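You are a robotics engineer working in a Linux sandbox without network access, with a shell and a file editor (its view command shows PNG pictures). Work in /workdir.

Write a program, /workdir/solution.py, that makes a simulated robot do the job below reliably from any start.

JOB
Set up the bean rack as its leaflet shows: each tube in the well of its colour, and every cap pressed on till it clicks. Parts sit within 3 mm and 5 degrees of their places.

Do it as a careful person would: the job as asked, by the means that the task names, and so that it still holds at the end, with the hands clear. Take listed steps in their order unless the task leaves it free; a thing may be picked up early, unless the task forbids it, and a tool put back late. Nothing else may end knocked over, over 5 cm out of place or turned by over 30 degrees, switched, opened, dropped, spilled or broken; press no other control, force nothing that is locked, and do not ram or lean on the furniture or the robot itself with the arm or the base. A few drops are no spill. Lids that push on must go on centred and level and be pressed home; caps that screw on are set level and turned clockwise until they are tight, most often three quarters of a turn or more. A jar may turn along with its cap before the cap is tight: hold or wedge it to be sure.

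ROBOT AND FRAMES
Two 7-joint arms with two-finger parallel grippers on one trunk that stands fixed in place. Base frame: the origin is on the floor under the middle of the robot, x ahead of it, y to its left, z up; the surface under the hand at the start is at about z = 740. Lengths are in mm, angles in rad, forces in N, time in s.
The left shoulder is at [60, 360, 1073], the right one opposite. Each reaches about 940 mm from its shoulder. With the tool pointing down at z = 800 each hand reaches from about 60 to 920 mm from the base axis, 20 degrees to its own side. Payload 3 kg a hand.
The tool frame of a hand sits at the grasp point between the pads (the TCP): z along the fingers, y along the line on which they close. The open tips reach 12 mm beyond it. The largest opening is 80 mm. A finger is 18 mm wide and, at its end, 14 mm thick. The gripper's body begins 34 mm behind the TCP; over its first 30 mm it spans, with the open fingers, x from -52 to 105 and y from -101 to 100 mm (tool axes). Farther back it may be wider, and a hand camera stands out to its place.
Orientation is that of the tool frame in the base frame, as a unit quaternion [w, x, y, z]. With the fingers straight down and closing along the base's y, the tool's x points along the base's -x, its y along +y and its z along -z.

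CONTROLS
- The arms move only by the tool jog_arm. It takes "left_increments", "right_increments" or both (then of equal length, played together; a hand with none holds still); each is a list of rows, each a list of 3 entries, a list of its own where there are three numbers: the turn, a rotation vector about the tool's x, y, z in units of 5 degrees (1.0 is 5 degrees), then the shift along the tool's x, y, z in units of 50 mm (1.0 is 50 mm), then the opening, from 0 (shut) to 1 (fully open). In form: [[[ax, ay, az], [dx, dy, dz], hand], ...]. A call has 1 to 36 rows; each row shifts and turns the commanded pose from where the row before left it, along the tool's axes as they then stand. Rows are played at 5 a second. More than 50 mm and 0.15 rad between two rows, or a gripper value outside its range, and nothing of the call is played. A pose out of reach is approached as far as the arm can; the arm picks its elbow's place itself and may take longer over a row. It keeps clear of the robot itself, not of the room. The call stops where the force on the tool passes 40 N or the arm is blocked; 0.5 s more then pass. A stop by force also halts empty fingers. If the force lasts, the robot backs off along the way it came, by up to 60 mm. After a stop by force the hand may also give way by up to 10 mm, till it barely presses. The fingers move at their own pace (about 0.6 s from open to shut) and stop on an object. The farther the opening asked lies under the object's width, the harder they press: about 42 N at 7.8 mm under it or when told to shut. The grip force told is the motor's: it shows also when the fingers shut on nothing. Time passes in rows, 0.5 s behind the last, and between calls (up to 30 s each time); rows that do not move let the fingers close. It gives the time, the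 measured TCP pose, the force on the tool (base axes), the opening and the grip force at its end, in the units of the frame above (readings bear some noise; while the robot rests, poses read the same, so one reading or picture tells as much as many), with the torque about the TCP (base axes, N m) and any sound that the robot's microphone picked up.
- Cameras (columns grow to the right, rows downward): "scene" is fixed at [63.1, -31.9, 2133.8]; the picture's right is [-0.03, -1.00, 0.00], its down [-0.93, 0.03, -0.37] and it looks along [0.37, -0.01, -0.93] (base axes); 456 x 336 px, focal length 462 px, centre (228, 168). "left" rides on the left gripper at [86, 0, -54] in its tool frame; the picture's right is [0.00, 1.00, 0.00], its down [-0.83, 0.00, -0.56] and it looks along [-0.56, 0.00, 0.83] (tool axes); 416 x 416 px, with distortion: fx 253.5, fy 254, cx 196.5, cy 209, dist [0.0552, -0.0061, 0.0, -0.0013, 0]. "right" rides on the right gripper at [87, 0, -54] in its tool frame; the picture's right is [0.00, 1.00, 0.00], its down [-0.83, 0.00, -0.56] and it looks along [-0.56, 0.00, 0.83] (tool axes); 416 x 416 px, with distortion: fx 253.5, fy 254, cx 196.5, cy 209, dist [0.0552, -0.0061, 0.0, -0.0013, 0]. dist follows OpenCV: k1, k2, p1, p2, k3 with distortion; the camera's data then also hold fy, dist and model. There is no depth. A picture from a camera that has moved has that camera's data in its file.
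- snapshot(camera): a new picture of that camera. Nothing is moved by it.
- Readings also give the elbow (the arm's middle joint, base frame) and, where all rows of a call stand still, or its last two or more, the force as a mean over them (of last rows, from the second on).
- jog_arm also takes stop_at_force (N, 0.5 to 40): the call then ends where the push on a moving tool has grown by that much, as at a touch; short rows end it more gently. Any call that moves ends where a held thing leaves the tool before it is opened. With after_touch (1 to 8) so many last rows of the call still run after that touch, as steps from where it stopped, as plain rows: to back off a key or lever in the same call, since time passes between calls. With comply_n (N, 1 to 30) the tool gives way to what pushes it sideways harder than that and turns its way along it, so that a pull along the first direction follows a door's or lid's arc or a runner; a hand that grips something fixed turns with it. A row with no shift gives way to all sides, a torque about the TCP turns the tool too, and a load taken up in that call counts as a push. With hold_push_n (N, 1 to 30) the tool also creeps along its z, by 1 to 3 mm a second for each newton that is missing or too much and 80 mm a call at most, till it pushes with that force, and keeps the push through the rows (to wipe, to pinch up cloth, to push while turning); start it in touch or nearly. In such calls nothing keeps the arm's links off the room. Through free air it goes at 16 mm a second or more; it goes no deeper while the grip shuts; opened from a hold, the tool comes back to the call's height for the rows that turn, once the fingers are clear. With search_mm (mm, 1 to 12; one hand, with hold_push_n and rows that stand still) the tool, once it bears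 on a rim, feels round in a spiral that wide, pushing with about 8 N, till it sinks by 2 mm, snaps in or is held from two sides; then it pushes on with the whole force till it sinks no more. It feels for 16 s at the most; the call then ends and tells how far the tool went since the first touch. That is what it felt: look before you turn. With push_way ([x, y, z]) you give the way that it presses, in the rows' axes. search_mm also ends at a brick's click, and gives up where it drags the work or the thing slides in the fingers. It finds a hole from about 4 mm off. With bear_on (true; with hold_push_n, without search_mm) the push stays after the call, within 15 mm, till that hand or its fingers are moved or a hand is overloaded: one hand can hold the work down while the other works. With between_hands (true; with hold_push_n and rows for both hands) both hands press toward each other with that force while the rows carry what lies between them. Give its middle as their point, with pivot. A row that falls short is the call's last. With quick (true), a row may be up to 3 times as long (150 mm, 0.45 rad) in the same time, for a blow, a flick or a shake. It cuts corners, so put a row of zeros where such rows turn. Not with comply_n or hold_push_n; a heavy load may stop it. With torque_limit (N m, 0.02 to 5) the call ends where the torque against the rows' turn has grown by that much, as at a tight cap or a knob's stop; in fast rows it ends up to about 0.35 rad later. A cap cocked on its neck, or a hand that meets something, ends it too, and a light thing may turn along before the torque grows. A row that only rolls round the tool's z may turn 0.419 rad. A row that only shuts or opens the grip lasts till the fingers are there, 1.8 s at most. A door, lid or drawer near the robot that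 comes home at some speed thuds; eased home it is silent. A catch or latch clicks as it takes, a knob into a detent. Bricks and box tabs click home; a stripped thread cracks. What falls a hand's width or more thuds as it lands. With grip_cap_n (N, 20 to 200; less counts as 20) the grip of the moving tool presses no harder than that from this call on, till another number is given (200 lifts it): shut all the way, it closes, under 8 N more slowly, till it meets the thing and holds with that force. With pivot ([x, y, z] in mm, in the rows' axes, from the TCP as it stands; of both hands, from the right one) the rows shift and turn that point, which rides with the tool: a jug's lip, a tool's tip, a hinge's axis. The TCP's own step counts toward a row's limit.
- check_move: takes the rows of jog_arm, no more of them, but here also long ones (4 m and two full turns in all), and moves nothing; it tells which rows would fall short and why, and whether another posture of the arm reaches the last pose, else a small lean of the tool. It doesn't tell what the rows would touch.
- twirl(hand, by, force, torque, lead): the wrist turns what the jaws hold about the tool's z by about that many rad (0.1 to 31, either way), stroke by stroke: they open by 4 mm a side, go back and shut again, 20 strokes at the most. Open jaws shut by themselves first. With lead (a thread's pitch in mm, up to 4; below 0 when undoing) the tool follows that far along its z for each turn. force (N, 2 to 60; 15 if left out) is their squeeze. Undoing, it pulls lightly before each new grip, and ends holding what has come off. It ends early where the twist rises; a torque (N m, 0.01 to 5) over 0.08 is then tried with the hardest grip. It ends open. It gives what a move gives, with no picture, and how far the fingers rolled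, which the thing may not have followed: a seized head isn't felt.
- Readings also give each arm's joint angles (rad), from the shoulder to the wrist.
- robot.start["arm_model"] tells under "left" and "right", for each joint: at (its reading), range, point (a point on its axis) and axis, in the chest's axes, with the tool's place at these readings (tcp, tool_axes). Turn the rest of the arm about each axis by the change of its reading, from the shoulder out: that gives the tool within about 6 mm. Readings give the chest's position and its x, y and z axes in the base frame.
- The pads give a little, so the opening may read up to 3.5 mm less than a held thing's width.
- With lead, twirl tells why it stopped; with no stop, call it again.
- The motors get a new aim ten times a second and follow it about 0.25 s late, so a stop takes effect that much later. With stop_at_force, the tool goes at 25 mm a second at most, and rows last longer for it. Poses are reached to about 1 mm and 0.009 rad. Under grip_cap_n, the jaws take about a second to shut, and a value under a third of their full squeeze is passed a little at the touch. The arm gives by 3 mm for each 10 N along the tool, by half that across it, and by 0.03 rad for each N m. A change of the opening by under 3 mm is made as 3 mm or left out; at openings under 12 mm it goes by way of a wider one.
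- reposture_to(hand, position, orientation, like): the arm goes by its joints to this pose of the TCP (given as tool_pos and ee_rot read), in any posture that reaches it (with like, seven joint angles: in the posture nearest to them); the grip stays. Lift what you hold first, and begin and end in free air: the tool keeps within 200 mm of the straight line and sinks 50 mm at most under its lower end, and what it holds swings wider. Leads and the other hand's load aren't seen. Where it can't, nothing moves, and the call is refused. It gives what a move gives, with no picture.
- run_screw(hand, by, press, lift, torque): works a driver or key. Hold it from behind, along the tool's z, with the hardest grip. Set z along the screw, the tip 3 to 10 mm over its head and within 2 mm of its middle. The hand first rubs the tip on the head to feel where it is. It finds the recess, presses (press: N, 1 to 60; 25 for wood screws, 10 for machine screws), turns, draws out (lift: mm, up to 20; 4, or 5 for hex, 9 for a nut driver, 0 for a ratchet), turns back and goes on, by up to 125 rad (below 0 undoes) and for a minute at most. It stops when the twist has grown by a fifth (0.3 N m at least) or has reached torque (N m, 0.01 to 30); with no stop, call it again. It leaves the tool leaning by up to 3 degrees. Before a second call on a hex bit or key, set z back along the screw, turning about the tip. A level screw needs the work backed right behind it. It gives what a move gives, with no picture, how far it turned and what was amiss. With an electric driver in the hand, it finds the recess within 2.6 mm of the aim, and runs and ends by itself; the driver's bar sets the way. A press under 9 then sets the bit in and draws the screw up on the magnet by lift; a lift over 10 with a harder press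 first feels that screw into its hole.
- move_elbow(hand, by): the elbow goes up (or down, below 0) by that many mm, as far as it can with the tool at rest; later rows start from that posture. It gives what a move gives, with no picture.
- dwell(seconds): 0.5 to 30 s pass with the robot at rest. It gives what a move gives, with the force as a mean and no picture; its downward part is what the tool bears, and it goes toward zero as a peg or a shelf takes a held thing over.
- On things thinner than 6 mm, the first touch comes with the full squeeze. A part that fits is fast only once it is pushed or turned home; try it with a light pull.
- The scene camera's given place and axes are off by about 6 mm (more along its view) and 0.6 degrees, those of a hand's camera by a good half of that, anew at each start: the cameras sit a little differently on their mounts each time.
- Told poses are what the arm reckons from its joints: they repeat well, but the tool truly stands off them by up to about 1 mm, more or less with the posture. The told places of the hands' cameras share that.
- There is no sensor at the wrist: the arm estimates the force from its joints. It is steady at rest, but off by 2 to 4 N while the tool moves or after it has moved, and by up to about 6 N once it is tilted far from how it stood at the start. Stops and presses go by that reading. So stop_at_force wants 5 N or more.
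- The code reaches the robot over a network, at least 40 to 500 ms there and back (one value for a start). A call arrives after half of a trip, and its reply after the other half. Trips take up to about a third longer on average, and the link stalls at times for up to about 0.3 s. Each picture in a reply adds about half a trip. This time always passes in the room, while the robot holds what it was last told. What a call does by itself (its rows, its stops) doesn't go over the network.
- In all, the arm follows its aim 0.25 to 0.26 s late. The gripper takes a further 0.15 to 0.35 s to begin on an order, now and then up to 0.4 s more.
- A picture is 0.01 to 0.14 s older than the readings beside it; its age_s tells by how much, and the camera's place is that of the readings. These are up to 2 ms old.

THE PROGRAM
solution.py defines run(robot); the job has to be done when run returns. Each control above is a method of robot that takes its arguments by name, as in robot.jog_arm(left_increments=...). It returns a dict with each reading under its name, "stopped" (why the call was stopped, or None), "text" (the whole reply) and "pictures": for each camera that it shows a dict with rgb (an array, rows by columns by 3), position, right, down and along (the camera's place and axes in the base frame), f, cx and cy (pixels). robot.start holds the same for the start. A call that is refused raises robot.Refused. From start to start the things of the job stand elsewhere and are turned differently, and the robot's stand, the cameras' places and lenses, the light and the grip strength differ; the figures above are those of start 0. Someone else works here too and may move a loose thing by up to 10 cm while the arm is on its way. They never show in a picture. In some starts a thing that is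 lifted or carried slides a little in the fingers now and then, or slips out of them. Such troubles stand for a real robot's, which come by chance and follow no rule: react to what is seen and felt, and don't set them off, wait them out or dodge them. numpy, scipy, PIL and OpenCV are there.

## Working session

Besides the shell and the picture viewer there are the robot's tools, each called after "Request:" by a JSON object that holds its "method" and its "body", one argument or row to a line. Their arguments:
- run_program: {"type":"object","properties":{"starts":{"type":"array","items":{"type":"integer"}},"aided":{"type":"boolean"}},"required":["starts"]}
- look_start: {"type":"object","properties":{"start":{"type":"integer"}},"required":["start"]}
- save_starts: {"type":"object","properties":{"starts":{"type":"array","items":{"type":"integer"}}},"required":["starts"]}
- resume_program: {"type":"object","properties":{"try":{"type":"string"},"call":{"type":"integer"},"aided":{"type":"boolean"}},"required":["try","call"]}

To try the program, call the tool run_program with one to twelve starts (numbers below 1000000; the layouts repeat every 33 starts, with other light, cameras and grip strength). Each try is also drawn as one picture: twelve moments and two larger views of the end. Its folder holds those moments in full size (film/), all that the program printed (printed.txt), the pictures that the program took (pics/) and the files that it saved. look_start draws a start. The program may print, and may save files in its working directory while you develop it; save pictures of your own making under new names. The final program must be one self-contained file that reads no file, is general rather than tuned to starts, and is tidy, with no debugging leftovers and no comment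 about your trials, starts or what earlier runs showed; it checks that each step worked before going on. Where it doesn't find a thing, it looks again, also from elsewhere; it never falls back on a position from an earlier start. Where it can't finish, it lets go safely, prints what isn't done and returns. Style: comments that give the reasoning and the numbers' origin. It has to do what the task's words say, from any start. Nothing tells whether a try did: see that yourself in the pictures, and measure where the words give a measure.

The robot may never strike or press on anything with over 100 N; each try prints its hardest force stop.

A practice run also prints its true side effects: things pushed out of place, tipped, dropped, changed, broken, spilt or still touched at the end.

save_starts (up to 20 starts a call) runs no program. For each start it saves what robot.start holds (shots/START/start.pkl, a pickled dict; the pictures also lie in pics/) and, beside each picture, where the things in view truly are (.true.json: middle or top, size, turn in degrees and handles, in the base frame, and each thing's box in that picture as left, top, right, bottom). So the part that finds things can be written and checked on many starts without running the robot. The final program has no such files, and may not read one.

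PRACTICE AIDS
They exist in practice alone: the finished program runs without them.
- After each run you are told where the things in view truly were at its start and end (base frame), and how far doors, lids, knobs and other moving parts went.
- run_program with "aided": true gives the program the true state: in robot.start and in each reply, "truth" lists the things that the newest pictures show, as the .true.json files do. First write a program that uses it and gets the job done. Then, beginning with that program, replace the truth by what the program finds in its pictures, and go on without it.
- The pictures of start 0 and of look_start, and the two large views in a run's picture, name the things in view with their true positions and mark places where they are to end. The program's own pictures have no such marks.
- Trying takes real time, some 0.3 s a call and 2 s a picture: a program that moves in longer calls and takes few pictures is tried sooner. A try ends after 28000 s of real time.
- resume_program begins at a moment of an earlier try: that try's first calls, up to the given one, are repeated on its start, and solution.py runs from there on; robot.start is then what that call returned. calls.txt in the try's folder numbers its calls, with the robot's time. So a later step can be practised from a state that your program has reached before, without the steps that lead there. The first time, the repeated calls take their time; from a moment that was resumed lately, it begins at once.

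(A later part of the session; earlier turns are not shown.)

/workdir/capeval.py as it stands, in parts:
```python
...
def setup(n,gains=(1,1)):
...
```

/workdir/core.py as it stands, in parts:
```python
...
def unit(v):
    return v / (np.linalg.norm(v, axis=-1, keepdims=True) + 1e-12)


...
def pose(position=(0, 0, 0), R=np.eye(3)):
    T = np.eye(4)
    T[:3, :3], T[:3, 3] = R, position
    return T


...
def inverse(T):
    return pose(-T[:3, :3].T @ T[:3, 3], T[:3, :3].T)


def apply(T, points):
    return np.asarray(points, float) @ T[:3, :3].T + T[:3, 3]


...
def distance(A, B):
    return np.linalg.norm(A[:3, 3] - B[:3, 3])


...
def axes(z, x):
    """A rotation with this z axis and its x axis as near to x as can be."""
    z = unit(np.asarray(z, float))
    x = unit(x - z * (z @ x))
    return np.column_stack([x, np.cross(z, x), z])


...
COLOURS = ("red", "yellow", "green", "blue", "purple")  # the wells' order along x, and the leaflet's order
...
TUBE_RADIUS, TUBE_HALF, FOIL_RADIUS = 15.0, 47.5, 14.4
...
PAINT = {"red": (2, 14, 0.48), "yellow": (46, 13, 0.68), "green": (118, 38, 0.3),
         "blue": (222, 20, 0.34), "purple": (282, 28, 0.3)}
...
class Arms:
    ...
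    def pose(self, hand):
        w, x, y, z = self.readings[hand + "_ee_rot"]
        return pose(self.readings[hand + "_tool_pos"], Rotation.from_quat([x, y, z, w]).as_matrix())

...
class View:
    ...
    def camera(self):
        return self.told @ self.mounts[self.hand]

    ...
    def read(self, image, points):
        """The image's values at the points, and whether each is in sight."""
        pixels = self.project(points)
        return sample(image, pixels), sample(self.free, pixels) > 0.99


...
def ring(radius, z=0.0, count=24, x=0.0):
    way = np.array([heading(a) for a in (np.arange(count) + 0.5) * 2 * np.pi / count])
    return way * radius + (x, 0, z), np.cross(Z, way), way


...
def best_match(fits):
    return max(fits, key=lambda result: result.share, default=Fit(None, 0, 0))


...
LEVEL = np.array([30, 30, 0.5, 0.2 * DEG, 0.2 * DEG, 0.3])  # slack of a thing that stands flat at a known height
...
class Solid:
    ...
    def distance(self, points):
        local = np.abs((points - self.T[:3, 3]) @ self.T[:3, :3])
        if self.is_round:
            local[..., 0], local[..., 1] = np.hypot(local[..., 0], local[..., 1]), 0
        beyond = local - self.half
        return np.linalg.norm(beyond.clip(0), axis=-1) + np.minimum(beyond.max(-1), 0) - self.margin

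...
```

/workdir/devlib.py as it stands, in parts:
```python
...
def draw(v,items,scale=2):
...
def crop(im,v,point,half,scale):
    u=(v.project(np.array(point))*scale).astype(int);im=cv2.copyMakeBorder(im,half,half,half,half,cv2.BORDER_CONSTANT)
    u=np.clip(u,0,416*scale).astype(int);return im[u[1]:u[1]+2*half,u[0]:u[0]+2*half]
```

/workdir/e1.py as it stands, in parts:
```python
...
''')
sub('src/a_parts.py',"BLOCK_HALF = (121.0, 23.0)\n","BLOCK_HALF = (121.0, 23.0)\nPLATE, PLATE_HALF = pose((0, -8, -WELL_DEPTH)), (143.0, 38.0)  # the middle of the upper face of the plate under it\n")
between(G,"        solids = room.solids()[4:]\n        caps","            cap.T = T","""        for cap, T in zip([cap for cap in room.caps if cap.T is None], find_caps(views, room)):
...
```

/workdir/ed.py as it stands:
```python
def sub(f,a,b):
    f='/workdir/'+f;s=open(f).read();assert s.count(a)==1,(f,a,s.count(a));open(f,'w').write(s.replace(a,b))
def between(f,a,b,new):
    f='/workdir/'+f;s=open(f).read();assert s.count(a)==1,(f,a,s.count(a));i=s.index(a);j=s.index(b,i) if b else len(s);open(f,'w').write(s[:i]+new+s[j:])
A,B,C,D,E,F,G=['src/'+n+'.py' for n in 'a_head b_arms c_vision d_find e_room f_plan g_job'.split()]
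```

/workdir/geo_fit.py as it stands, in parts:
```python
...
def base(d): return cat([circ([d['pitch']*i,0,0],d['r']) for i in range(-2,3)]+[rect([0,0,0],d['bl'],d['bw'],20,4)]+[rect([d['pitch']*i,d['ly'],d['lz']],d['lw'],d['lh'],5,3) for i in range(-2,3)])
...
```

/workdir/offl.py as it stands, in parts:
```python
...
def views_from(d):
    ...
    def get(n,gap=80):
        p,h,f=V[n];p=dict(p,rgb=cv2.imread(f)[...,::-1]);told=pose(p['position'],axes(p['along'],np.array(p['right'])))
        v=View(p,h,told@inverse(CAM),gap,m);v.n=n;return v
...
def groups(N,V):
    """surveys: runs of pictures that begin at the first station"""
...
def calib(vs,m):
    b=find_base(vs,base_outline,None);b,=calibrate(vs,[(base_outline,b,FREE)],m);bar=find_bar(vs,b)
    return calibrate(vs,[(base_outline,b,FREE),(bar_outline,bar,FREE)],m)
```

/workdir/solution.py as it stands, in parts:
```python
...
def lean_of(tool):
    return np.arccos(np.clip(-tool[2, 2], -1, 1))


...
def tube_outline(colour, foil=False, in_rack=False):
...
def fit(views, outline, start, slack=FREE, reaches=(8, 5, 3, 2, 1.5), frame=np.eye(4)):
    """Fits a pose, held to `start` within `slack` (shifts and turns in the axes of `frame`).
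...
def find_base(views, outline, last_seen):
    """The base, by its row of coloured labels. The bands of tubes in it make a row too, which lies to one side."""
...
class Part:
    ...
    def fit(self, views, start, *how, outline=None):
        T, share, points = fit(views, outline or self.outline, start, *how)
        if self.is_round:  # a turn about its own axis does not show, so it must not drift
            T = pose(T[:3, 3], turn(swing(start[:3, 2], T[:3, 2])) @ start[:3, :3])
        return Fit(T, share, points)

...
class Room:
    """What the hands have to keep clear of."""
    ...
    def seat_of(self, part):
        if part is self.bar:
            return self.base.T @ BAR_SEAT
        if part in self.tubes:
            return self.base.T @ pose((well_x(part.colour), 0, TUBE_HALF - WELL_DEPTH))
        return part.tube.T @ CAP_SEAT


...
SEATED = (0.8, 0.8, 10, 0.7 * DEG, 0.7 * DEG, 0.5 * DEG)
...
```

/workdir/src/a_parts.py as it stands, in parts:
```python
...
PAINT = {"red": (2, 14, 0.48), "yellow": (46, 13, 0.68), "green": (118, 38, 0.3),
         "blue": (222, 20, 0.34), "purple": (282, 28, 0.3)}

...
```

View /workdir/m.png

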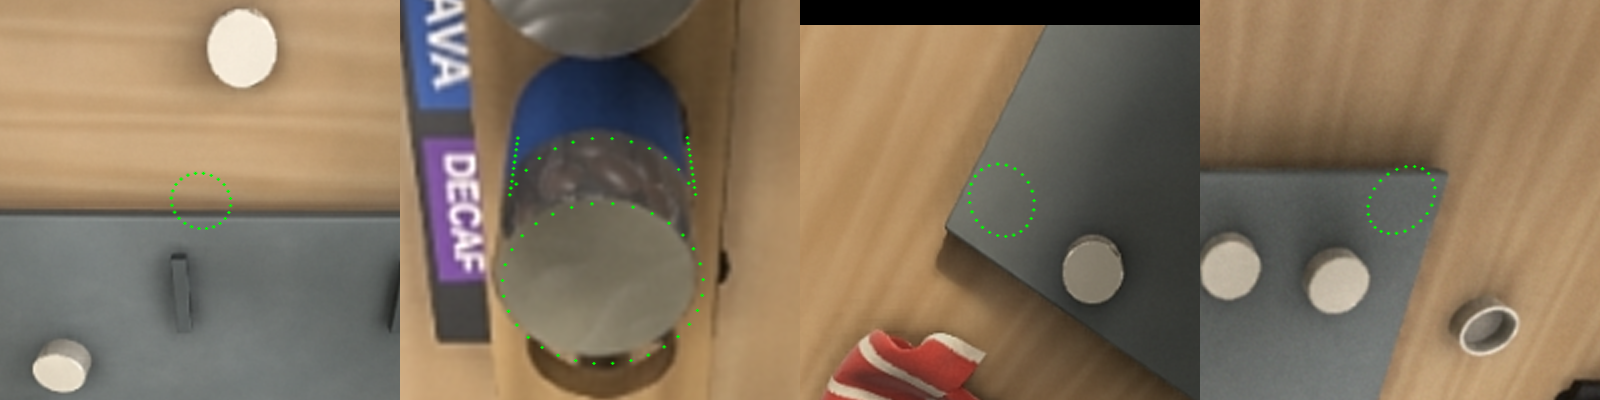

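Request:
{"method": "run_program", "body": {
  "starts": [1038,1039,1040,1041,1042,1043,1077,1078,1079,1080,1081]
}}

```text
start 1038: the program ran to its end; ended at 677 s after 307 calls; force stops 0; side effects: none; picture: runs/035_start1038/film.png
truly, at the start (base frame, mm): bean rack base middle [758.0, 173.0, 788.0], turned -89.0 degrees; oak guide bar middle [565.0, 100.0, 770.0], turned -90.0 degrees; red bean tube middle [443.0, 169.0, 755.0], turned 91.0 degrees; yellow bean tube middle [726.0, 450.0, 755.0], turned 5.0 degrees; green bean tube middle [621.0, 253.0, 804.0], turned -6.0 degrees; blue bean tube middle [626.0, 125.0, 804.0], turned -152.0 degrees; purple bean tube middle [434.0, 105.0, 755.0], turned -91.0 degrees; tube cap middle [506.0, -189.0, 757.0], turned 89.0 degrees; tube cap middle [678.0, -125.0, 765.0], turned 3.0 degrees; tube cap middle [465.0, -33.0, 749.0], turned -78.0 degrees; tube cap middle [561.0, -170.0, 765.0], turned 31.0 degrees; tube cap middle [616.0, -83.0, 765.0], turned -101.0 degrees; rack parts board middle [640.0, 100.0, 752.0], turned -90.0 degrees
truly, at the end (base frame, mm): bean rack base middle [315.0, 1.0, 772.0], turned -90.0 degrees; oak guide bar middle [321.0, 1.0, 797.0], turned -90.0 degrees; red bean tube middle [320.0, 102.0, 800.0], turned 102.0 degrees; yellow bean tube middle [320.0, 51.0, 799.0], turned 169.0 degrees; green bean tube middle [321.0, 2.0, 800.0], turned -50.0 degrees; blue bean tube middle [321.0, -48.0, 800.0], turned 163.0 degrees; purple bean tube middle [321.0, -99.0, 800.0], turned -56.0 degrees; tube cap middle [321.0, 2.0, 842.0], turned 136.0 degrees; tube cap middle [321.0, -48.0, 842.0], turned 33.0 degrees; tube cap middle [321.0, -99.0,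 842.0], turned 139.0 degrees; tube cap middle [320.0, 51.0, 842.0], turned 76.0 degrees; tube cap middle [320.0, 102.0, 842.0], turned -71.0 degrees; red napkin middle [603.0, -379.0, 748.0], its own corners [[572.0, -252.0, 741.0], [641.0, -434.0, 754.0], [619.0, -332.0, 755.0], [730.0, -385.0, 749.0]], 36% lying open
The rack is set up, and all five caps have clicked.

start 1039: the program ran to its end; ended at 665 s after 298 calls; force stops 0; side effects: none; picture: runs/035_start1039/film.png
truly, at the start (base frame, mm): bean rack base middle [735.0, 1.0, 788.0], turned 93.0 degrees; oak guide bar middle [565.0, -50.0, 770.0], turned -90.0 degrees; red bean tube middle [541.0, 268.0, 788.0], turned 148.0 degrees; yellow bean tube middle [441.0, -31.0, 755.0], turned -92.0 degrees; green bean tube middle [477.0, 62.0, 788.0], turned 64.0 degrees; blue bean tube middle [629.0, 48.0, 804.0], turned -103.0 degrees; purple bean tube middle [831.0, 216.0, 755.0], turned -84.0 degrees; tube cap middle [497.0, -102.0, 758.0], turned -68.0 degrees; tube cap middle [517.0, -345.0, 758.0], turned 58.0 degrees; tube cap middle [623.0, -240.0, 765.0], turned 60.0 degrees; tube cap middle [711.0, -309.0, 765.0], turned 89.0 degrees; tube cap middle [527.0, -241.0, 765.0], turned -91.0 degrees; rack parts board middle [640.0, -50.0, 752.0], turned -90.0 degrees; red napkin middle [603.0, -529.0, 748.0], its own corners [[572.0, -402.0, 741.0], [641.0, -584.0, 754.0], [619.0, -482.0, 755.0], [730.0, -535.0, 749.0]], 36% lying open; bean rack leaflet middle [909.0, -275.0, 873.0], turned -92.0 degrees
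truly, at the end (base frame, mm): bean rack base middle [341.0, 0.0, 772.0], turned 90.0 degrees; oak guide bar middle [335.0, 0.0, 797.0], turned -90.0 degrees; red bean tube middle [336.0, -100.0, 799.0], turned 103.0 degrees; yellow bean tube middle [336.0, -51.0, 799.0], turned -169.0 degrees; green bean tube middle [335.0, -1.0, 800.0], turned 34.0 degrees; blue bean tube middle [335.0, 50.0, 799.0], turned -133.0 degrees; purple bean tube middle [335.0, 99.0, 800.0], turned 176.0 degrees; tube cap middle [336.0, -100.0, 842.0], turned -124.0 degrees; tube cap middle [335.0, 50.0, 842.0], turned 101.0 degrees; tube cap middle [336.0, -51.0, 842.0], turned 90.0 degrees; tube cap middle [335.0, 99.0, 842.0], turned 149.0 degrees; tube cap middle [335.0, -1.0, 842.0], turned -60.0 degrees
The rack is set up, and all five caps have clicked.

start 1040: the program ran to its end; ended at 497 s after 255 calls; force stops 0; side effects: none; picture: runs/035_start1040/film.png
truly, at the start (base frame, mm): bean rack base middle [791.0, -37.0, 788.0], turned 98.0 degrees; oak guide bar middle [615.0, -50.0, 770.0], turned -90.0 degrees; red bean tube middle [512.0, 91.0, 788.0], turned -147.0 degrees; yellow bean tube middle [498.0, -73.0, 755.0], turned 89.0 degrees; green bean tube middle [666.0, 255.0, 788.0], turned -26.0 degrees; blue bean tube middle [784.0, 304.0, 755.0], turned -1.0 degrees; purple bean tube middle [723.0, 214.0, 803.0], turned -1.0 degrees; tube cap middle [775.0, -240.0, 765.0], turned 90.0 degrees; tube cap middle [547.0, -146.0, 758.0], turned 81.0 degrees; tube cap middle [618.0, -238.0, 765.0], turned 44.0 degrees; tube cap middle [701.0, -229.0, 765.0], turned -40.0 degrees; tube cap middle [583.0, -308.0, 765.0], turned 129.0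 degrees; red napkin middle [653.0, -529.0, 748.0], its own corners [[622.0, -402.0, 741.0], [691.0, -584.0, 754.0], [669.0, -482.0, 755.0], [780.0, -535.0, 749.0]], 36% lying open; rack parts board middle [690.0, -50.0, 752.0], turned -90.0 degrees; bean rack leaflet middle [960.0, -320.0, 873.0], turned -90.0 degrees
truly, at the end (base frame, mm): bean rack base middle [392.0, -126.0, 772.0], turned 90.0 degrees; oak guide bar middle [387.0, -125.0, 797.0], turned -90.0 degrees; red bean tube middle [388.0, -225.0, 800.0], turned -179.0 degrees; yellow bean tube middle [388.0, -175.0, 800.0], turned -75.0 degrees; green bean tube middle [387.0, -125.0, 800.0], turned -133.0 degrees; blue bean tube middle [387.0, -75.0, 800.0], turned 124.0 degrees; purple bean tube middle [387.0, -26.0, 800.0], turned -30.0 degrees; tube cap middle [387.0, -26.0, 842.0], turned 121.0 degrees; tube cap middle [388.0, -225.0, 842.0], turned 20.0 degrees; tube cap middle [388.0, -175.0, 842.0], turned 41.0 degrees; tube cap middle [387.0, -75.0, 842.0], turned -10.0 degrees; tube cap middle [387.0, -125.0, 842.0], turned 159.0 degrees
The rack is set up, and all five caps have clicked.

start 1041: the program ran to its end; ended at 808 s after 367 calls; force stops 0; side effects: none; picture: runs/035_start1041/film.png
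truly, at the start (base frame, mm): bean rack base middle [733.0, 40.0, 788.0], turned -88.0 degrees; oak guide bar middle [565.0, 50.0, 770.0], turned -90.0 degrees; red bean tube middle [494.0, 320.0, 788.0], turned -117.0 degrees; yellow bean tube middle [736.0, 322.0, 803.0], turned -44.0 degrees; green bean tube middle [461.0, 260.0, 788.0], turned 54.0 degrees; blue bean tube middle [644.0, 161.0, 803.0], turned -119.0 degrees; purple bean tube middle [716.0, 266.0, 803.0], turned -134.0 degrees; tube cap middle [497.0, -217.0, 758.0], turned 19.0 degrees; tube cap middle [637.0, -226.0, 765.0], turned 167.0 degrees; tube cap middle [620.0, -104.0, 765.0], turned 179.0 degrees; tube cap middle [498.0, -51.0, 758.0], turned -93.0 degrees; tube cap middle [652.0, 103.0, 765.0], turned 77.0 degrees; rack parts board middle [640.0, 50.0, 752.0], turned -90.0 degrees; bean rack leaflet middle [910.0, -220.0, 873.0], turned -90.0 degrees; red napkin middle [603.0, -429.0, 748.0], its own corners [[572.0, -302.0, 741.0], [641.0, -484.0, 754.0], [619.0, -382.0, 755.0], [730.0, -435.0, 749.0]], 36% lying open
truly, at the end (base frame, mm): bean rack base middle [329.0, -1.0, 772.0], turned -90.0 degrees; oak guide bar middle [336.0, 0.0, 797.0], turned -90.0 degrees; red bean tube middle [336.0, 100.0, 800.0], turned -130.0 degrees; yellow bean tube middle [335.0, 50.0, 800.0], turned -75.0 degrees; green bean tube middle [335.0, -1.0, 800.0], turned 10.0 degrees; blue bean tube middle [335.0, -51.0, 800.0], turned -165.0 degrees; purple bean tube middle [336.0, -100.0, 800.0], turned 179.0 degrees; tube cap middle [335.0, -51.0, 842.0], turned 89.0 degrees; tube cap middle [336.0, -100.0, 842.0], turned -163.0 degrees; tube cap middle [335.0, -1.0, 842.0], turned -131.0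 degrees; tube cap middle [336.0, 100.0, 842.0], turned -138.0 degrees; tube cap middle [335.0, 50.0, 842.0], turned 62.0 degrees; red napkin middle [603.0, -429.0, 748.0], its own corners [[572.0, -302.0, 741.0], [641.0, -484.0, 754.0], [619.0, -382.0, 755.0], [730.0, -435.0, 749.0]], 36% lying open
Trouble: the base has left the fingers
Trouble: the red tube has left the fingers
Trouble: the fingers missed the cap for the green tube
The rack is set up, and all five caps have clicked.

start 1042: the program ran to its end; ended at 609 s after 257 calls; force stops 0; side effects: none; picture: runs/035_start1042/film.png
truly, at the start (base frame, mm): bean rack base middle [699.0, 100.0, 788.0], turned -90.0 degrees; oak guide bar middle [565.0, 100.0, 770.0], turned -90.0 degrees; red bean tube middle [524.0, 310.0, 804.0], turned -64.0 degrees; yellow bean tube middle [762.0, 371.0, 803.0], turned 176.0 degrees; green bean tube middle [589.0, 410.0, 788.0], turned 33.0 degrees; blue bean tube middle [655.0, 276.0, 803.0], turned 6.0 degrees; purple bean tube middle [840.0, 261.0, 755.0], turned 87.0 degrees; tube cap middle [498.0, -77.0, 758.0], turned 92.0 degrees; tube cap middle [455.0, -154.0, 749.0], turned 107.0 degrees; tube cap middle [713.0, -101.0, 765.0], turned 28.0 degrees; tube cap middle [736.0, -189.0, 765.0], turned -77.0 degrees; tube cap middle [637.0, -80.0, 765.0], turned 152.0 degrees; rack parts board middle [640.0, 100.0, 752.0], turned -90.0 degrees; red napkin middle [603.0, -379.0, 748.0], its own corners [[572.0, -252.0, 741.0], [641.0, -434.0, 754.0], [619.0, -332.0, 755.0], [730.0, -385.0, 749.0]], 36% lying open
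truly, at the end (base frame, mm): bean rack base middle [329.0, 1.0, 772.0], turned -90.0 degrees; oak guide bar middle [335.0, 1.0, 797.0], turned -90.0 degrees; red bean tube middle [335.0, 102.0, 800.0], turned -109.0 degrees; yellow bean tube middle [335.0, 52.0, 800.0], turned 85.0 degrees; green bean tube middle [335.0, 1.0, 800.0], turned 2.0 degrees; blue bean tube middle [335.0, -48.0, 800.0], turned -38.0 degrees; purple bean tube middle [334.0, -98.0, 800.0], turned -44.0 degrees; tube cap middle [335.0, 102.0, 842.0], turned 32.0 degrees; tube cap middle [334.0, -98.0, 842.0], turned 12.0 degrees; tube cap middle [335.0, 1.0, 842.0], turned 90.0 degrees; tube cap middle [335.0, -48.0, 842.0], turned -16.0 degrees; tube cap middle [335.0, 52.0, 842.0], turned -178.0 degrees; red napkin middle [603.0, -379.0, 748.0], its own corners [[572.0, -252.0, 741.0], [641.0, -434.0, 754.0], [619.0, -332.0, 755.0], [730.0, -385.0, 749.0]], 36% lying open
The rack is set up, and all five caps have clicked.

start 1043: the program ran to its end; ended at 723 s after 342 calls; force stops 0; side effects: none; picture: runs/035_start1043/film.png
truly, at the start (base frame, mm): bean rack base middle [718.0, 50.0, 788.0], turned -86.0 degrees; oak guide bar middle [565.0, 0.0, 770.0], turned -90.0 degrees; red bean tube middle [521.0, 350.0, 755.0], turned 1.0 degrees; yellow bean tube middle [752.0, 224.0, 803.0], turned 83.0 degrees; green bean tube middle [430.0, 171.0, 755.0], turned -87.0 degrees; blue bean tube middle [836.0, 285.0, 755.0], turned -89.0 degrees; purple bean tube middle [673.0, 353.0, 755.0], turned 178.0 degrees; tube cap middle [690.0, -262.0, 765.0], turned -93.0 degrees; tube cap middle [629.0, -179.0, 765.0], turned -162.0 degrees; tube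 cap middle [578.0, -348.0, 750.0], turned -143.0 degrees; tube cap middle [621.0, -43.0, 765.0], turned -91.0 degrees; tube cap middle [458.0, -269.0, 749.0], turned 92.0 degrees; rack parts board middle [640.0, 0.0, 752.0], turned -90.0 degrees; bean rack leaflet middle [895.0, -241.0, 873.0], turned -89.0 degrees; red napkin middle [603.0, -479.0, 748.0], its own corners [[572.0, -353.0, 740.0], [641.0, -534.0, 754.0], [619.0, -432.0, 755.0], [730.0, -485.0, 749.0]], 36% lying open
truly, at the end (base frame, mm): bean rack base middle [329.0, 1.0, 772.0], turned -90.0 degrees; oak guide bar middle [335.0, 0.0, 797.0], turned -90.0 degrees; red bean tube middle [336.0, 101.0, 800.0], turned -177.0 degrees; yellow bean tube middle [335.0, 51.0, 800.0], turned 36.0 degrees; green bean tube middle [335.0, 1.0, 800.0], turned -34.0 degrees; blue bean tube middle [335.0, -50.0, 800.0], turned 118.0 degrees; purple bean tube middle [335.0, -99.0, 800.0], turned -35.0 degrees; tube cap middle [335.0, 1.0, 842.0], turned -48.0 degrees; tube cap middle [335.0, 51.0, 842.0], turned -117.0 degrees; tube cap middle [335.0, -99.0, 842.0], turned 157.0 degrees; tube cap middle [336.0, 101.0, 842.0], turned -60.0 degrees; tube cap middle [335.0, -50.0, 842.0], turned -61.0 degrees; red napkin middle [603.0, -479.0, 748.0], its own corners [[572.0, -351.0, 741.0], [641.0, -534.0, 754.0], [619.0, -432.0, 755.0], [730.0, -485.0, 749.0]], 36% lying open
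Trouble: the blue tube has left the fingers
The rack is set up, and all five caps have clicked.

start 1077: the program ran to its end; ended at 568 s after 263 calls; force stops 0; side effects: none; picture: runs/035_start1077/film.png
truly, at the start (base frame, mm): bean rack base middle [722.0, 39.0, 788.0], turned 96.0 degrees; oak guide bar middle [564.0, 21.0, 770.0], turned -89.0 degrees; red bean tube middle [441.0, 186.0, 755.0], turned -92.0 degrees; yellow bean tube middle [753.0, 219.0, 803.0], turned -116.0 degrees; green bean tube middle [490.0, 73.0, 788.0], turned -119.0 degrees; blue bean tube middle [655.0, 282.0, 803.0], turned -180.0 degrees; purple bean tube middle [760.0, 274.0, 803.0], turned 70.0 degrees; tube cap middle [608.0, -217.0, 765.0], turned -17.0 degrees; tube cap middle [732.0, -280.0, 758.0], turned -155.0 degrees; tube cap middle [624.0, -111.0, 765.0], turned -167.0 degrees; tube cap middle [495.0, 20.0, 758.0], turned -82.0 degrees; tube cap middle [534.0, -202.0, 765.0], turned 148.0 degrees; rack parts board middle [639.0, 22.0, 752.0], turned -89.0 degrees; red napkin middle [603.0, -479.0, 748.0], its own corners [[572.0, -352.0, 741.0], [641.0, -534.0, 754.0], [619.0, -432.0, 755.0], [730.0, -485.0, 749.0]], 36% lying open; bean rack leaflet middle [898.0, -330.0, 873.0], turned -92.0 degrees
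truly, at the end (base frame, mm): bean rack base middle [339.0, 19.0, 772.0], turned 90.0 degrees; oak guide bar middle [333.0, 20.0, 797.0], turned -90.0 degrees; red bean tube middle [333.0, -81.0, 800.0], turned 18.0 degrees; yellow bean tube middle [333.0, -31.0, 800.0], turned -132.0 degrees; green bean tube middle [334.0, 19.0, 799.0], turned -165.0 degrees; blue bean tube middle [332.0, 70.0, 800.0], turned 137.0 degrees; purple bean tube middle [332.0, 120.0, 800.0], turned 12.0 degrees; tube cap middle [334.0, 19.0, 842.0], turned 27.0 degrees; tube cap middle [332.0, 70.0, 842.0], turned -163.0 degrees; tube cap middle [333.0, -81.0, 842.0], turned -153.0 degrees; tube cap middle [333.0, -31.0, 842.0], turned -23.0 degrees; tube cap middle [332.0, 120.0, 842.0], turned -165.0 degrees; red napkin middle [603.0, -479.0, 748.0], its own corners [[572.0, -352.0, 741.0], [641.0, -534.0, 754.0], [619.0, -432.0, 755.0], [730.0, -485.0, 749.0]], 36% lying open
The rack is set up, and all five caps have clicked.

start 1078: the program ran to its end; ended at 550 s after 272 calls; force stops 0; side effects: none; picture: runs/035_start1078/film.png
truly, at the start (base frame, mm): bean rack base middle [801.0, 89.0, 788.0], turned -89.0 degrees; oak guide bar middle [667.0, 87.0, 770.0], turned -89.0 degrees; red bean tube middle [547.0, 312.0, 755.0], turned 99.0 degrees; yellow bean tube middle [827.0, 358.0, 803.0], turned 94.0 degrees; green bean tube middle [722.0, 203.0, 804.0], turned -20.0 degrees; blue bean tube middle [735.0, 449.0, 755.0], turned -176.0 degrees; purple bean tube middle [746.0, 284.0, 803.0], turned -80.0 degrees; tube cap middle [713.0, -105.0, 765.0], turned 83.0 degrees; tube cap middle [755.0, -193.0, 765.0], turned 169.0 degrees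; tube cap middle [835.0, -175.0, 765.0], turned -163.0 degrees; tube cap middle [631.0, -115.0, 765.0], turned -83.0 degrees; tube cap middle [720.0, 117.0, 765.0], turned 2.0 degrees; rack parts board middle [742.0, 88.0, 752.0], turned -89.0 degrees; red napkin middle [703.0, -379.0, 748.0], its own corners [[672.0, -252.0, 741.0], [741.0, -434.0, 754.0], [719.0, -332.0, 755.0], [830.0, -385.0, 749.0]], 36% lying open
truly, at the end (base frame, mm): bean rack base middle [447.0, 9.0, 772.0], turned -89.0 degrees; oak guide bar middle [453.0, 10.0, 797.0], turned -89.0 degrees; red bean tube middle [451.0, 109.0, 800.0], turned -122.0 degrees; yellow bean tube middle [452.0, 60.0, 800.0], turned 50.0 degrees; green bean tube middle [454.0, 10.0, 800.0], turned -50.0 degrees; blue bean tube middle [455.0, -41.0, 800.0], turned -62.0 degrees; purple bean tube middle [456.0, -90.0, 800.0], turned -123.0 degrees; tube cap middle [452.0, 60.0, 842.0], turned 114.0 degrees; tube cap middle [454.0, 10.0, 842.0], turned 170.0 degrees; tube cap middle [456.0, -90.0, 842.0], turned -116.0 degrees; tube cap middle [451.0, 109.0, 842.0], turned -67.0 degrees; tube cap middle [455.0, -41.0, 842.0], turned -27.0 degrees; red napkin middle [703.0, -379.0, 748.0], its own corners [[672.0, -252.0, 741.0], [741.0, -434.0, 754.0], [719.0, -332.0, 755.0], [830.0, -385.0, 749.0]], 36% lying open
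The rack is set up, and all five caps have clicked.

start 1079: the program ran to its end; ended at 516 s after 242 calls; force stops 0; side effects: none; picture: runs/035_start1079/film.png
truly, at the start (base frame, mm): bean rack base middle [688.0, 14.0, 788.0], turned -91.0 degrees; oak guide bar middle [554.0, 17.0, 770.0], turned -91.0 degrees; red bean tube middle [483.0, 151.0, 788.0], turned 74.0 degrees; yellow bean tube middle [750.0, 213.0, 803.0], turned -162.0 degrees; green bean tube middle [537.0, 228.0, 804.0], turned 158.0 degrees; blue bean tube middle [755.0, 298.0, 803.0], turned 1.0 degrees; purple bean tube middle [699.0, 248.0, 803.0], turned -126.0 degrees; tube cap middle [709.0, -177.0, 765.0], turned 89.0 degrees; tube cap middle [672.0, -290.0, 757.0], turned -108.0 degrees; tube cap middle [657.0, -185.0, 765.0], turned 87.0 degrees; tube cap middle [535.0, -287.0, 757.0], turned -130.0 degrees; tube cap middle [571.0, -175.0, 765.0], turned -36.0 degrees; rack parts board middle [629.0, 15.0, 752.0], turned -91.0 degrees; bean rack leaflet middle [891.0, -270.0, 873.0], turned -93.0 degrees; red napkin middle [603.0, -479.0, 748.0], its own corners [[572.0, -352.0, 741.0], [641.0, -534.0, 754.0], [619.0, -432.0, 755.0], [730.0, -485.0, 749.0]], 36% lying open
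truly, at the end (base frame, mm): bean rack base middle [318.0, -3.0, 772.0], turned -91.0 degrees; oak guide bar middle [324.0, -2.0, 797.0], turned -91.0 degrees; red bean tube middle [326.0, 97.0, 800.0], turned 28.0 degrees; yellow bean tube middle [324.0, 47.0, 799.0], turned 150.0 degrees; green bean tube middle [323.0, -3.0, 800.0], turned 126.0 degrees; blue bean tube middle [323.0, -53.0, 800.0], turned -106.0 degrees; purple bean tube middle [321.0, -102.0, 800.0], turned -172.0 degrees; tube cap middle [323.0, -3.0, 842.0], turned 132.0 degrees; tube cap middle [321.0, -102.0, 842.0], turned -118.0 degrees; tube cap middle [326.0, 97.0, 842.0], turned 146.0 degrees; tube cap middle [324.0, 47.0, 842.0], turned -93.0 degrees; tube cap middle [323.0, -53.0, 842.0], turned 6.0 degrees; red napkin middle [603.0, -479.0, 748.0], its own corners [[572.0, -352.0, 741.0], [641.0, -534.0, 754.0], [619.0, -432.0, 755.0], [730.0, -485.0, 749.0]], 36% lying open; bean rack leaflet middle [891.0, -270.0, 873.0], turned -93.0 degrees
The rack is set up, and all five caps have clicked.

start 1080: the program ran to its end; ended at 1564 s after 715 calls; force stops 0; side effects: none; picture: runs/035_start1080/film.png
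truly, at the start (base frame, mm): bean rack base middle [699.0, 50.0, 788.0], turned -90.0 degrees; oak guide bar middle [565.0, 50.0, 770.0], turned -90.0 degrees; red bean tube middle [523.0, 256.0, 804.0], turned -22.0 degrees; yellow bean tube middle [758.0, 268.0, 803.0], turned 60.0 degrees; green bean tube middle [624.0, 112.0, 804.0], turned -158.0 degrees; blue bean tube middle [643.0, 320.0, 803.0], turned 86.0 degrees; purple bean tube middle [825.0, 148.0, 755.0], turned -92.0 degrees; tube cap middle [657.0, -138.0, 765.0], turned -28.0 degrees; tube cap middle [644.0, -220.0, 765.0], turned 61.0 degrees; tube cap middle [738.0, -197.0, 765.0], turned 95.0 degrees; tube cap middle [529.0, -137.0, 765.0], turned -128.0 degrees; tube cap middle [503.0, -235.0, 757.0], turned 148.0 degrees; rack parts board middle [640.0, 50.0, 752.0], turned -90.0 degrees; bean rack leaflet middle [910.0, -245.0, 873.0], turned -89.0 degrees; red napkin middle [603.0, -429.0, 748.0], its own corners [[572.0, -302.0, 741.0], [641.0, -484.0, 754.0], [619.0, -382.0, 755.0], [730.0, -435.0, 749.0]], 36% lying open
truly, at the end (base frame, mm): bean rack base middle [329.0, 0.0, 772.0], turned -90.0 degrees; oak guide bar middle [335.0, 0.0, 797.0], turned -90.0 degrees; red bean tube middle [336.0, 101.0, 800.0], turned -53.0 degrees; yellow bean tube middle [335.0, 51.0, 800.0], turned 30.0 degrees; green bean tube middle [336.0, 1.0, 800.0], turned 172.0 degrees; blue bean tube middle [335.0, -51.0, 800.0], turned 26.0 degrees; purple bean tube middle [335.0, -100.0, 800.0], turned -108.0 degrees; tube cap middle [335.0, -51.0, 842.0], turned 3.0 degrees; tube cap middle [335.0, 51.0, 842.0], turned 107.0 degrees; tube cap middle [336.0, 1.0, 842.0], turned 141.0 degrees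; tube cap middle [336.0, 101.0, 842.0], turned -83.0 degrees; tube cap middle [335.0, -100.0, 842.0], turned -156.0 degrees; red napkin middle [603.0, -429.0, 748.0], its own corners [[572.0, -302.0, 741.0], [641.0, -484.0, 754.0], [619.0, -382.0, 755.0], [730.0, -435.0, 749.0]], 36% lying open
Trouble: the fingers missed the cap for the red tube
Trouble: the purple tube was not found
Trouble: the purple tube was not found
Trouble: the purple tube was not found
Trouble: the purple tube was not found
Trouble: the purple tube was not found
Not done: purple tube

start 1081: the program ran to its end; ended at 721 s after 293 calls; force stops 0; side effects: none; picture: runs/035_start1081/film.png
truly, at the start (base frame, mm): bean rack base middle [747.0, -16.0, 788.0], turned -89.0 degrees; oak guide bar middle [613.0, -18.0, 770.0], turned -89.0 degrees; red bean tube middle [533.0, 237.0, 788.0], turned 53.0 degrees; yellow bean tube middle [874.0, 73.0, 755.0], turned -90.0 degrees; green bean tube middle [658.0, 213.0, 804.0], turned 172.0 degrees; blue bean tube middle [833.0, 19.0, 788.0], turned -174.0 degrees; purple bean tube middle [707.0, 262.0, 803.0], turned 157.0 degrees; tube cap middle [776.0, -206.0, 765.0], turned 91.0 degrees; tube cap middle [782.0, -284.0, 765.0], turned -59.0 degrees; tube cap middle [662.0, -196.0, 765.0], turned 1.0 degrees; tube cap middle [545.0, -82.0, 757.0], turned -152.0 degrees; tube cap middle [673.0, -127.0, 765.0], turned 175.0 degrees; rack parts board middle [688.0, -17.0, 752.0], turned -89.0 degrees
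truly, at the end (base frame, mm): bean rack base middle [378.0, 3.0, 772.0], turned -89.0 degrees; oak guide bar middle [384.0, 4.0, 797.0], turned -89.0 degrees; red bean tube middle [382.0, 103.0, 800.0], turned 23.0 degrees; yellow bean tube middle [383.0, 54.0, 800.0], turned -152.0 degrees; green bean tube middle [383.0, 4.0, 800.0], turned 157.0 degrees; blue bean tube middle [384.0, -46.0, 800.0], turned -129.0 degrees; purple bean tube middle [385.0, -96.0, 800.0], turned 82.0 degrees; tube cap middle [384.0, -46.0, 842.0], turned 151.0 degrees; tube cap middle [385.0, -96.0, 842.0], turned 1.0 degrees; tube cap middle [383.0, 54.0, 842.0], turned 33.0 degrees; tube cap middle [382.0, 103.0, 842.0], turned 159.0 degrees; tube cap middle [383.0, 4.0, 842.0], turned -169.0 degrees; red napkin middle [653.0, -479.0, 748.0], its own corners [[622.0, -352.0, 741.0], [691.0, -534.0, 754.0], [669.0, -432.0, 755.0], [780.0, -485.0, 749.0]], 36% lying open
Trouble: the green tube does not seem to sit right
The rack is set up, and all five caps have clicked.
```

```bash
cd /workdir && cmp solution.py bak/final_d.py && echo same && cat > t67.py <<'EOF'
from offl import *
d='runs/035_start1080';N,V,get,m=views_from(d);G=groups(N,V);print([[len(x) for x in g] for g in G])
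calib([get(n) for n in G[0][0]],m);pickle.dump(m,open('m1080.pkl','wb'))
r=Room();r.base.T=find_base([get(n) for n in G[1][0]],rack_outline,None);print(r.base.T[:3,3])
tour={n for g in G for x in g for n in x}
rv=[n for n in N if n not in tour and abs(get(n).tool[2,3]-r.base.T[2,3]-175)<4 and lean_of(get(n).tool)<.03];print(rv)
ims=[]
for k in range(0,len(rv),2):
    vs=[get(n) for n in rv[k:k+2]]
    print(rv[k:k+2],vs[0].hand,[(round(float(f.share),2),f.points) for t in r.tubes for f in [t.fit(vs,r.seat_of(t),SEATED,outline=tube_outline(t.colour,in_rack=True))]])
    if k<4:
        t=r.tubes[4]
        for v in vs:
            P=r.seat_of(t)[:3,3]+Z*20
            ims.append(np.vstack([crop(draw(v,[(tube_outline('purple',in_rack=True),r.seat_of(t))],3),v,P,170,3),crop(cv2.resize(np.dstack([v.paint['purple']*255]*3).astype(np.uint8),None,fx=3,fy=3),v,P,170,3)]))
cv2.imwrite('m.png',np.hstack(ims))
EOF
OMP_NUM_THREADS=1 python3 t67.py
```

```text
same
[[14, 0], [14, 0], [14, 14], [14, 14], [14, 14], [14, 14], [14, 14], [14, 14]]
[369.2  19.3 778.4]
[]Traceback (most recent call last):
  File "/workdir/t67.py", line 16, in <module>
    cv2.imwrite('m.png',np.hstack(ims))
                        ~~~~~~~~~^^^^^
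    return _nx.concatenate(arrs, 1, dtype=dtype, casting=casting)
           ~~~~~~~~~~~~~~~^^^^^^^^^^^^^^^^^^^^^^^^^^^^^^^^^^^^^^^
ValueError: need at least one array to concatenate
```

View /workdir/m.png

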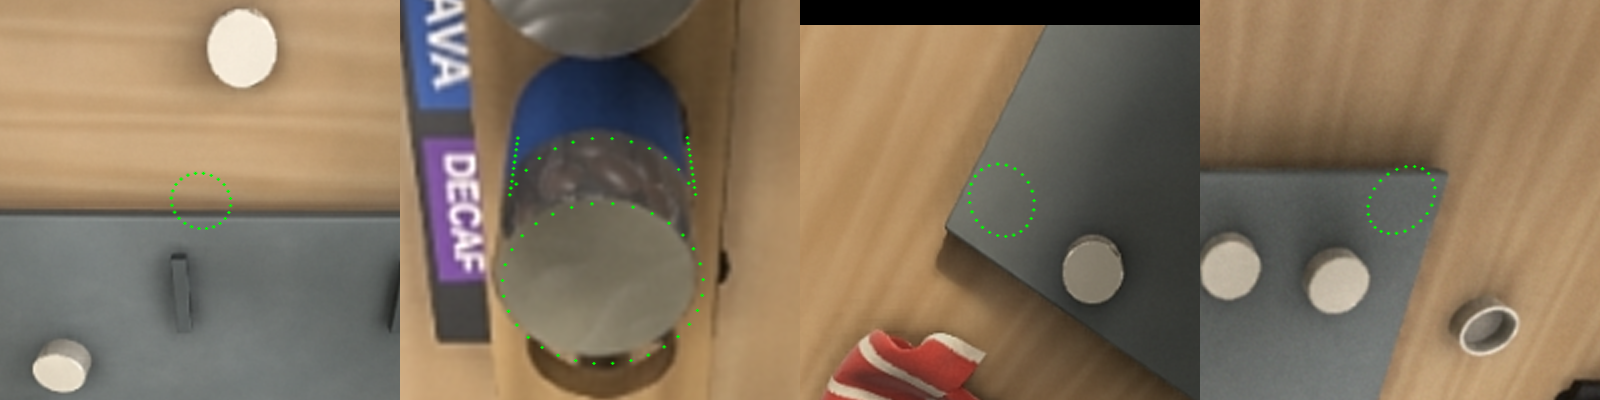

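```bash
cd /workdir && sed -i 's|rack_outline,None);print|rack_outline,pose((335,0,759),turn(-Z*np.pi/2)));print|; s|^calib(.*|m.update(pickle.load(open("m1080.pkl","rb")))|' t67.py && OMP_NUM_THREADS=1 python3 t67.py
```

```text
[[14, 0], [14, 0], [14, 14], [14, 14], [14, 14], [14, 14], [14, 14], [14, 14]]
[334.1  -0.4 759.6]
[230, 232, 331, 333, 367, 369, 405, 407, 440, 443, 476, 478, 513, 515, 549, 551, 585, 587, 621, 623, 657, 659, 692, 694, 727, 729, 763, 765, 767, 769]
[230, 232] right [(0.78, 51), (0.77, 66), (0.58, 66), (0.54, 65), (0.28, 47)]
[331, 333] right [(0.67, 51), (0.62, 66), (0.47, 66), (0.35, 66), (0.02, 48)]
[367, 369] right [(0.5, 50), (0.62, 66), (0.47, 66), (0.39, 66), (0.06, 48)]
[405, 407] right [(0.5, 50), (0.61, 66), (0.45, 66), (0.33, 66), (0.04, 49)]
[440, 443] right [(0.54, 50), (0.61, 66), (0.45, 66), (0.45, 65), (0.0, 46)]
[476, 478] right [(0.5, 50), (0.61, 66), (0.48, 66), (0.37, 65), (0.02, 48)]
[513, 515] right [(0.46, 50), (0.62, 66), (0.48, 66), (0.37, 65), (0.02, 48)]
[549, 551] right [(0.46, 50), (0.62, 66), (0.42, 66), (0.37, 65), (0.02, 47)]
[585, 587] right [(0.52, 50), (0.61, 66), (0.47, 66), (0.35, 65), (0.0, 46)]
[621, 623] right [(0.64, 50), (0.62, 66), (0.48, 66), (0.38, 66), (0.04, 48)]
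[657, 659] right [(0.5, 50), (0.59, 66), (0.45, 66), (0.37, 65), (0.02, 48)]
[692, 694] right [(0.64, 50), (0.61, 66), (0.45, 66), (0.35, 65), (0.04, 48)]
[727, 729] right [(0.48, 50), (0.61, 66), (0.47, 66), (0.37, 65), (0.0, 46)]
[763, 765] right [(0.64, 50), (0.61, 66), (0.48, 66), (0.38, 65), (0.0, 46)]
[767, 769] right [(0.48, 50), (0.61, 66), (0.44, 66), (0.39, 66), (0.0, 47)]
```

View /workdir/m.png

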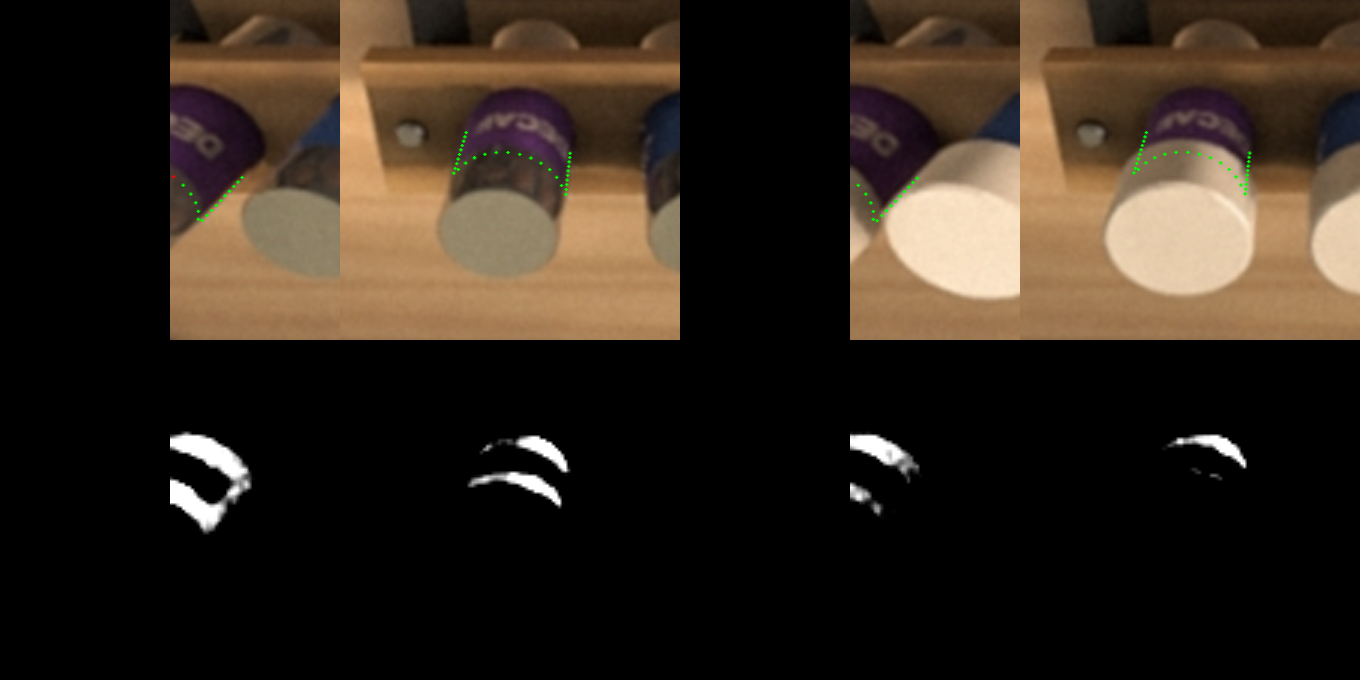

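```bash
cd /workdir && cat > t68.py <<'EOF'
from offl import *
import multiprocessing as mp
cv2.setNumThreads(1)
def band_paint(views,colour,seat):
    vals=[]
    for v in views:
        pts=np.vstack([w[0][(unit(inverse(seat)[:3]@v.camera[:,3]-w[0])*w[2]).sum(1)>0.15] for w in (ring(TUBE_RADIUS,z) for z in (4,8,12,16,20,24))])
        p,seen=v.read(v.paint[colour],apply(seat,pts));vals.append(p[seen])
    vals=np.concatenate(vals);return (float(vals.mean()) if len(vals) else -1),len(vals)
def one(d):
    N,V,get,m=views_from(d);G=groups(N,V)
    if not G or len(G[0][0])<12: return []
    try: calib([get(n) for n in G[0][0]],m)
    except Exception: return []
    last=N[-2:];a,b=[get(n).tool for n in last]
    if abs(distance(a,b)-130)>6 or lean_of(a)>.03: return []
    away=-a[:3,0];mid=(a[:3,3]+b[:3,3])/2+45*away-175*Z;vs=[get(n) for n in last]
    base=best_match([fit(vs,rack_outline,pose(mid,axes(Z,unit((b[:3,3]-a[:3,3])*(1,1,0)))),LEVEL,(5,3,2))]).T
    r=Room();r.base.T=base;out=[]
    res={}
    for name,pp in (('old',(282,28,.3)),('new',(290,36,.3))):
        core.PAINT['purple']=pp;vs=[get(n) for n in last]
        for t in r.tubes:
            seat=r.seat_of(t);f=t.fit(vs,seat,SEATED,outline=tube_outline(t.colour,in_rack=True))
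            out.append(dict(d=d[5:],v=name,c=t.colour,edge=float(f.share),paint=band_paint(vs,t.colour,seat),other=max(band_paint(vs,c,seat)[0] for c in COLOURS if c!=t.colour)))
    return out
if __name__=='__main__':
    ds=[d for d in sorted(glob.glob('runs/0[23]*_start*')) if int(d.split('start')[1])>=990 and 'rack is set' in open(d+'/printed.txt').read() or d.endswith('1080')]
    with mp.Pool(2) as P: R=sum(P.map(one,ds,chunksize=1),[])
    pickle.dump(R,open('bands.pkl','wb'));print(len(R)//10,'tries of',len(ds))
    for v,c in [('new',c) for c in COLOURS]+[('old','purple')]:
        x=[r for r in R if r['v']==v and r['c']==c];p=lambda k:np.percentile(k,(0,3,10,50)).round(2).tolist()
        print(v,c,'edge',p([r['edge'] for r in x]),'paint',p([r['paint'][0] for r in x]),'min pts',min(r['paint'][1] for r in x),'other max',round(max(r['other'] for r in x),2),min(x,key=lambda r:r['paint'][0])['d'])
EOF
time OMP_NUM_THREADS=1 python3 t68.py
```

```text
69 tries of 69
new red edge [0.36, 0.54, 0.57, 0.64] paint [0.65, 0.78, 0.78, 0.88] min pts 79 other max 0.0 035_start1080
new yellow edge [0.47, 0.55, 0.56, 0.62] paint [0.78, 0.85, 0.91, 0.95] min pts 110 other max 0.0 035_start1080
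new green edge [0.44, 0.47, 0.48, 0.56] paint [0.63, 0.69, 0.71, 0.81] min pts 108 other max 0.01 034_start1029
new blue edge [0.33, 0.39, 0.42, 0.52] paint [0.35, 0.46, 0.56, 0.75] min pts 108 other max 0.0 028_start1003
new purple edge [0.38, 0.43, 0.47, 0.56] paint [0.54, 0.66, 0.68, 0.8] min pts 78 other max 0.01 035_start1080
old purple edge [0.06, 0.33, 0.37, 0.52] paint [0.14, 0.51, 0.58, 0.72] min pts 78 other max 0.01 035_start1080
real	5m59.364s
user	11m28.113s
sys	0m6.195s
```

```bash
cd /workdir && export OMP_NUM_THREADS=1 && python3 - <<'EOF'
from ed import *
sub('src/a_parts.py','"purple": (282, 28, 0.3)','"purple": (290, 36, 0.3)')
EOF
cat > t69.py <<'EOF'
from capeval import *
def one(n):
    s,vs,r=setup(n)
    if not r.bar.seated or r.base.T is None: return None
    ref=fit(vs,rack_outline,r.base.T,LEVEL,(8,5,3))
    log=[];_b=core.best_pose
    def bp(res,least): log[:]=res;return _b(res,least)
    core.best_pose=bp;T=core.find_base(vs,rack_outline,None);core.best_pose=_b
    return n,s['d'][5:],sum(t.seated for t in r.tubes),round(float(ref.share),2),None if T is None else round(float(distance(T,ref.T))),round(float(best_match(log).share),2)
if __name__=='__main__':
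    with mp.Pool(2) as P: R=[x for x in P.map(one,range(0,241),chunksize=1) if x]
    bad=[x for x in R if x[4] is None or x[4]>4];print(len(R),'bad',len(bad),'true share',np.percentile([x[3] for x in R],(0,5,50)).round(2).tolist())
    for x in bad[:12]: print(x)
EOF
time python3 t69.py; python3 tubeeval.py all s3 n3 5; python3 tubeeval.py gone s5 n3g 0
```

```text
105 bad 38 true share [0.48, 0.49, 0.58]
(41, '017_start68', np.int64(5), 0.57, 6, 0.41)
(50, '017_start71', np.int64(4), 0.57, 21, 0.26)
(51, '017_start71', np.int64(4), 0.57, 11, 0.26)
(52, '017_start71', np.int64(5), 0.56, 7, 0.33)
(53, '017_start71', np.int64(5), 0.53, 11, 0.3)
(54, '017_start71', np.int64(5), 0.54, 11, 0.28)
(55, '017_start71', np.int64(5), 0.53, 9, 0.29)
(70, '017_start77', np.int64(4), 0.55, 15, 0.23)
(71, '017_start77', np.int64(5), 0.51, None, 0.22)
(72, '017_start77', np.int64(5), 0.5, None, 0.21)
(73, '017_start77', np.int64(5), 0.51, None, 0.21)
(75, '018_start78', np.int64(5), 0.48, 18, 0.25)
241 none 0 wrong 0
true  [0.22, 0.37, 0.47, 0.67, 0.73, 0.78, 0.82, 0.87, 0.88]
false [0.0, 0.0, 0.0, 0.0, 0.04, 0.07, 0.14, 0.16, 0.41]
156 none 152 wrong 4
true  [0.0, 0.0, 0.0, 0.0, 0.0, 0.0, 0.0, 0.0, 0.0]
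false [0.0, 0.0, 0.01, 0.04, 0.07, 0.1, 0.16, 0.28, 0.42]
real	5m59.691s
user	11m37.129s
sys	0m7.169s
```

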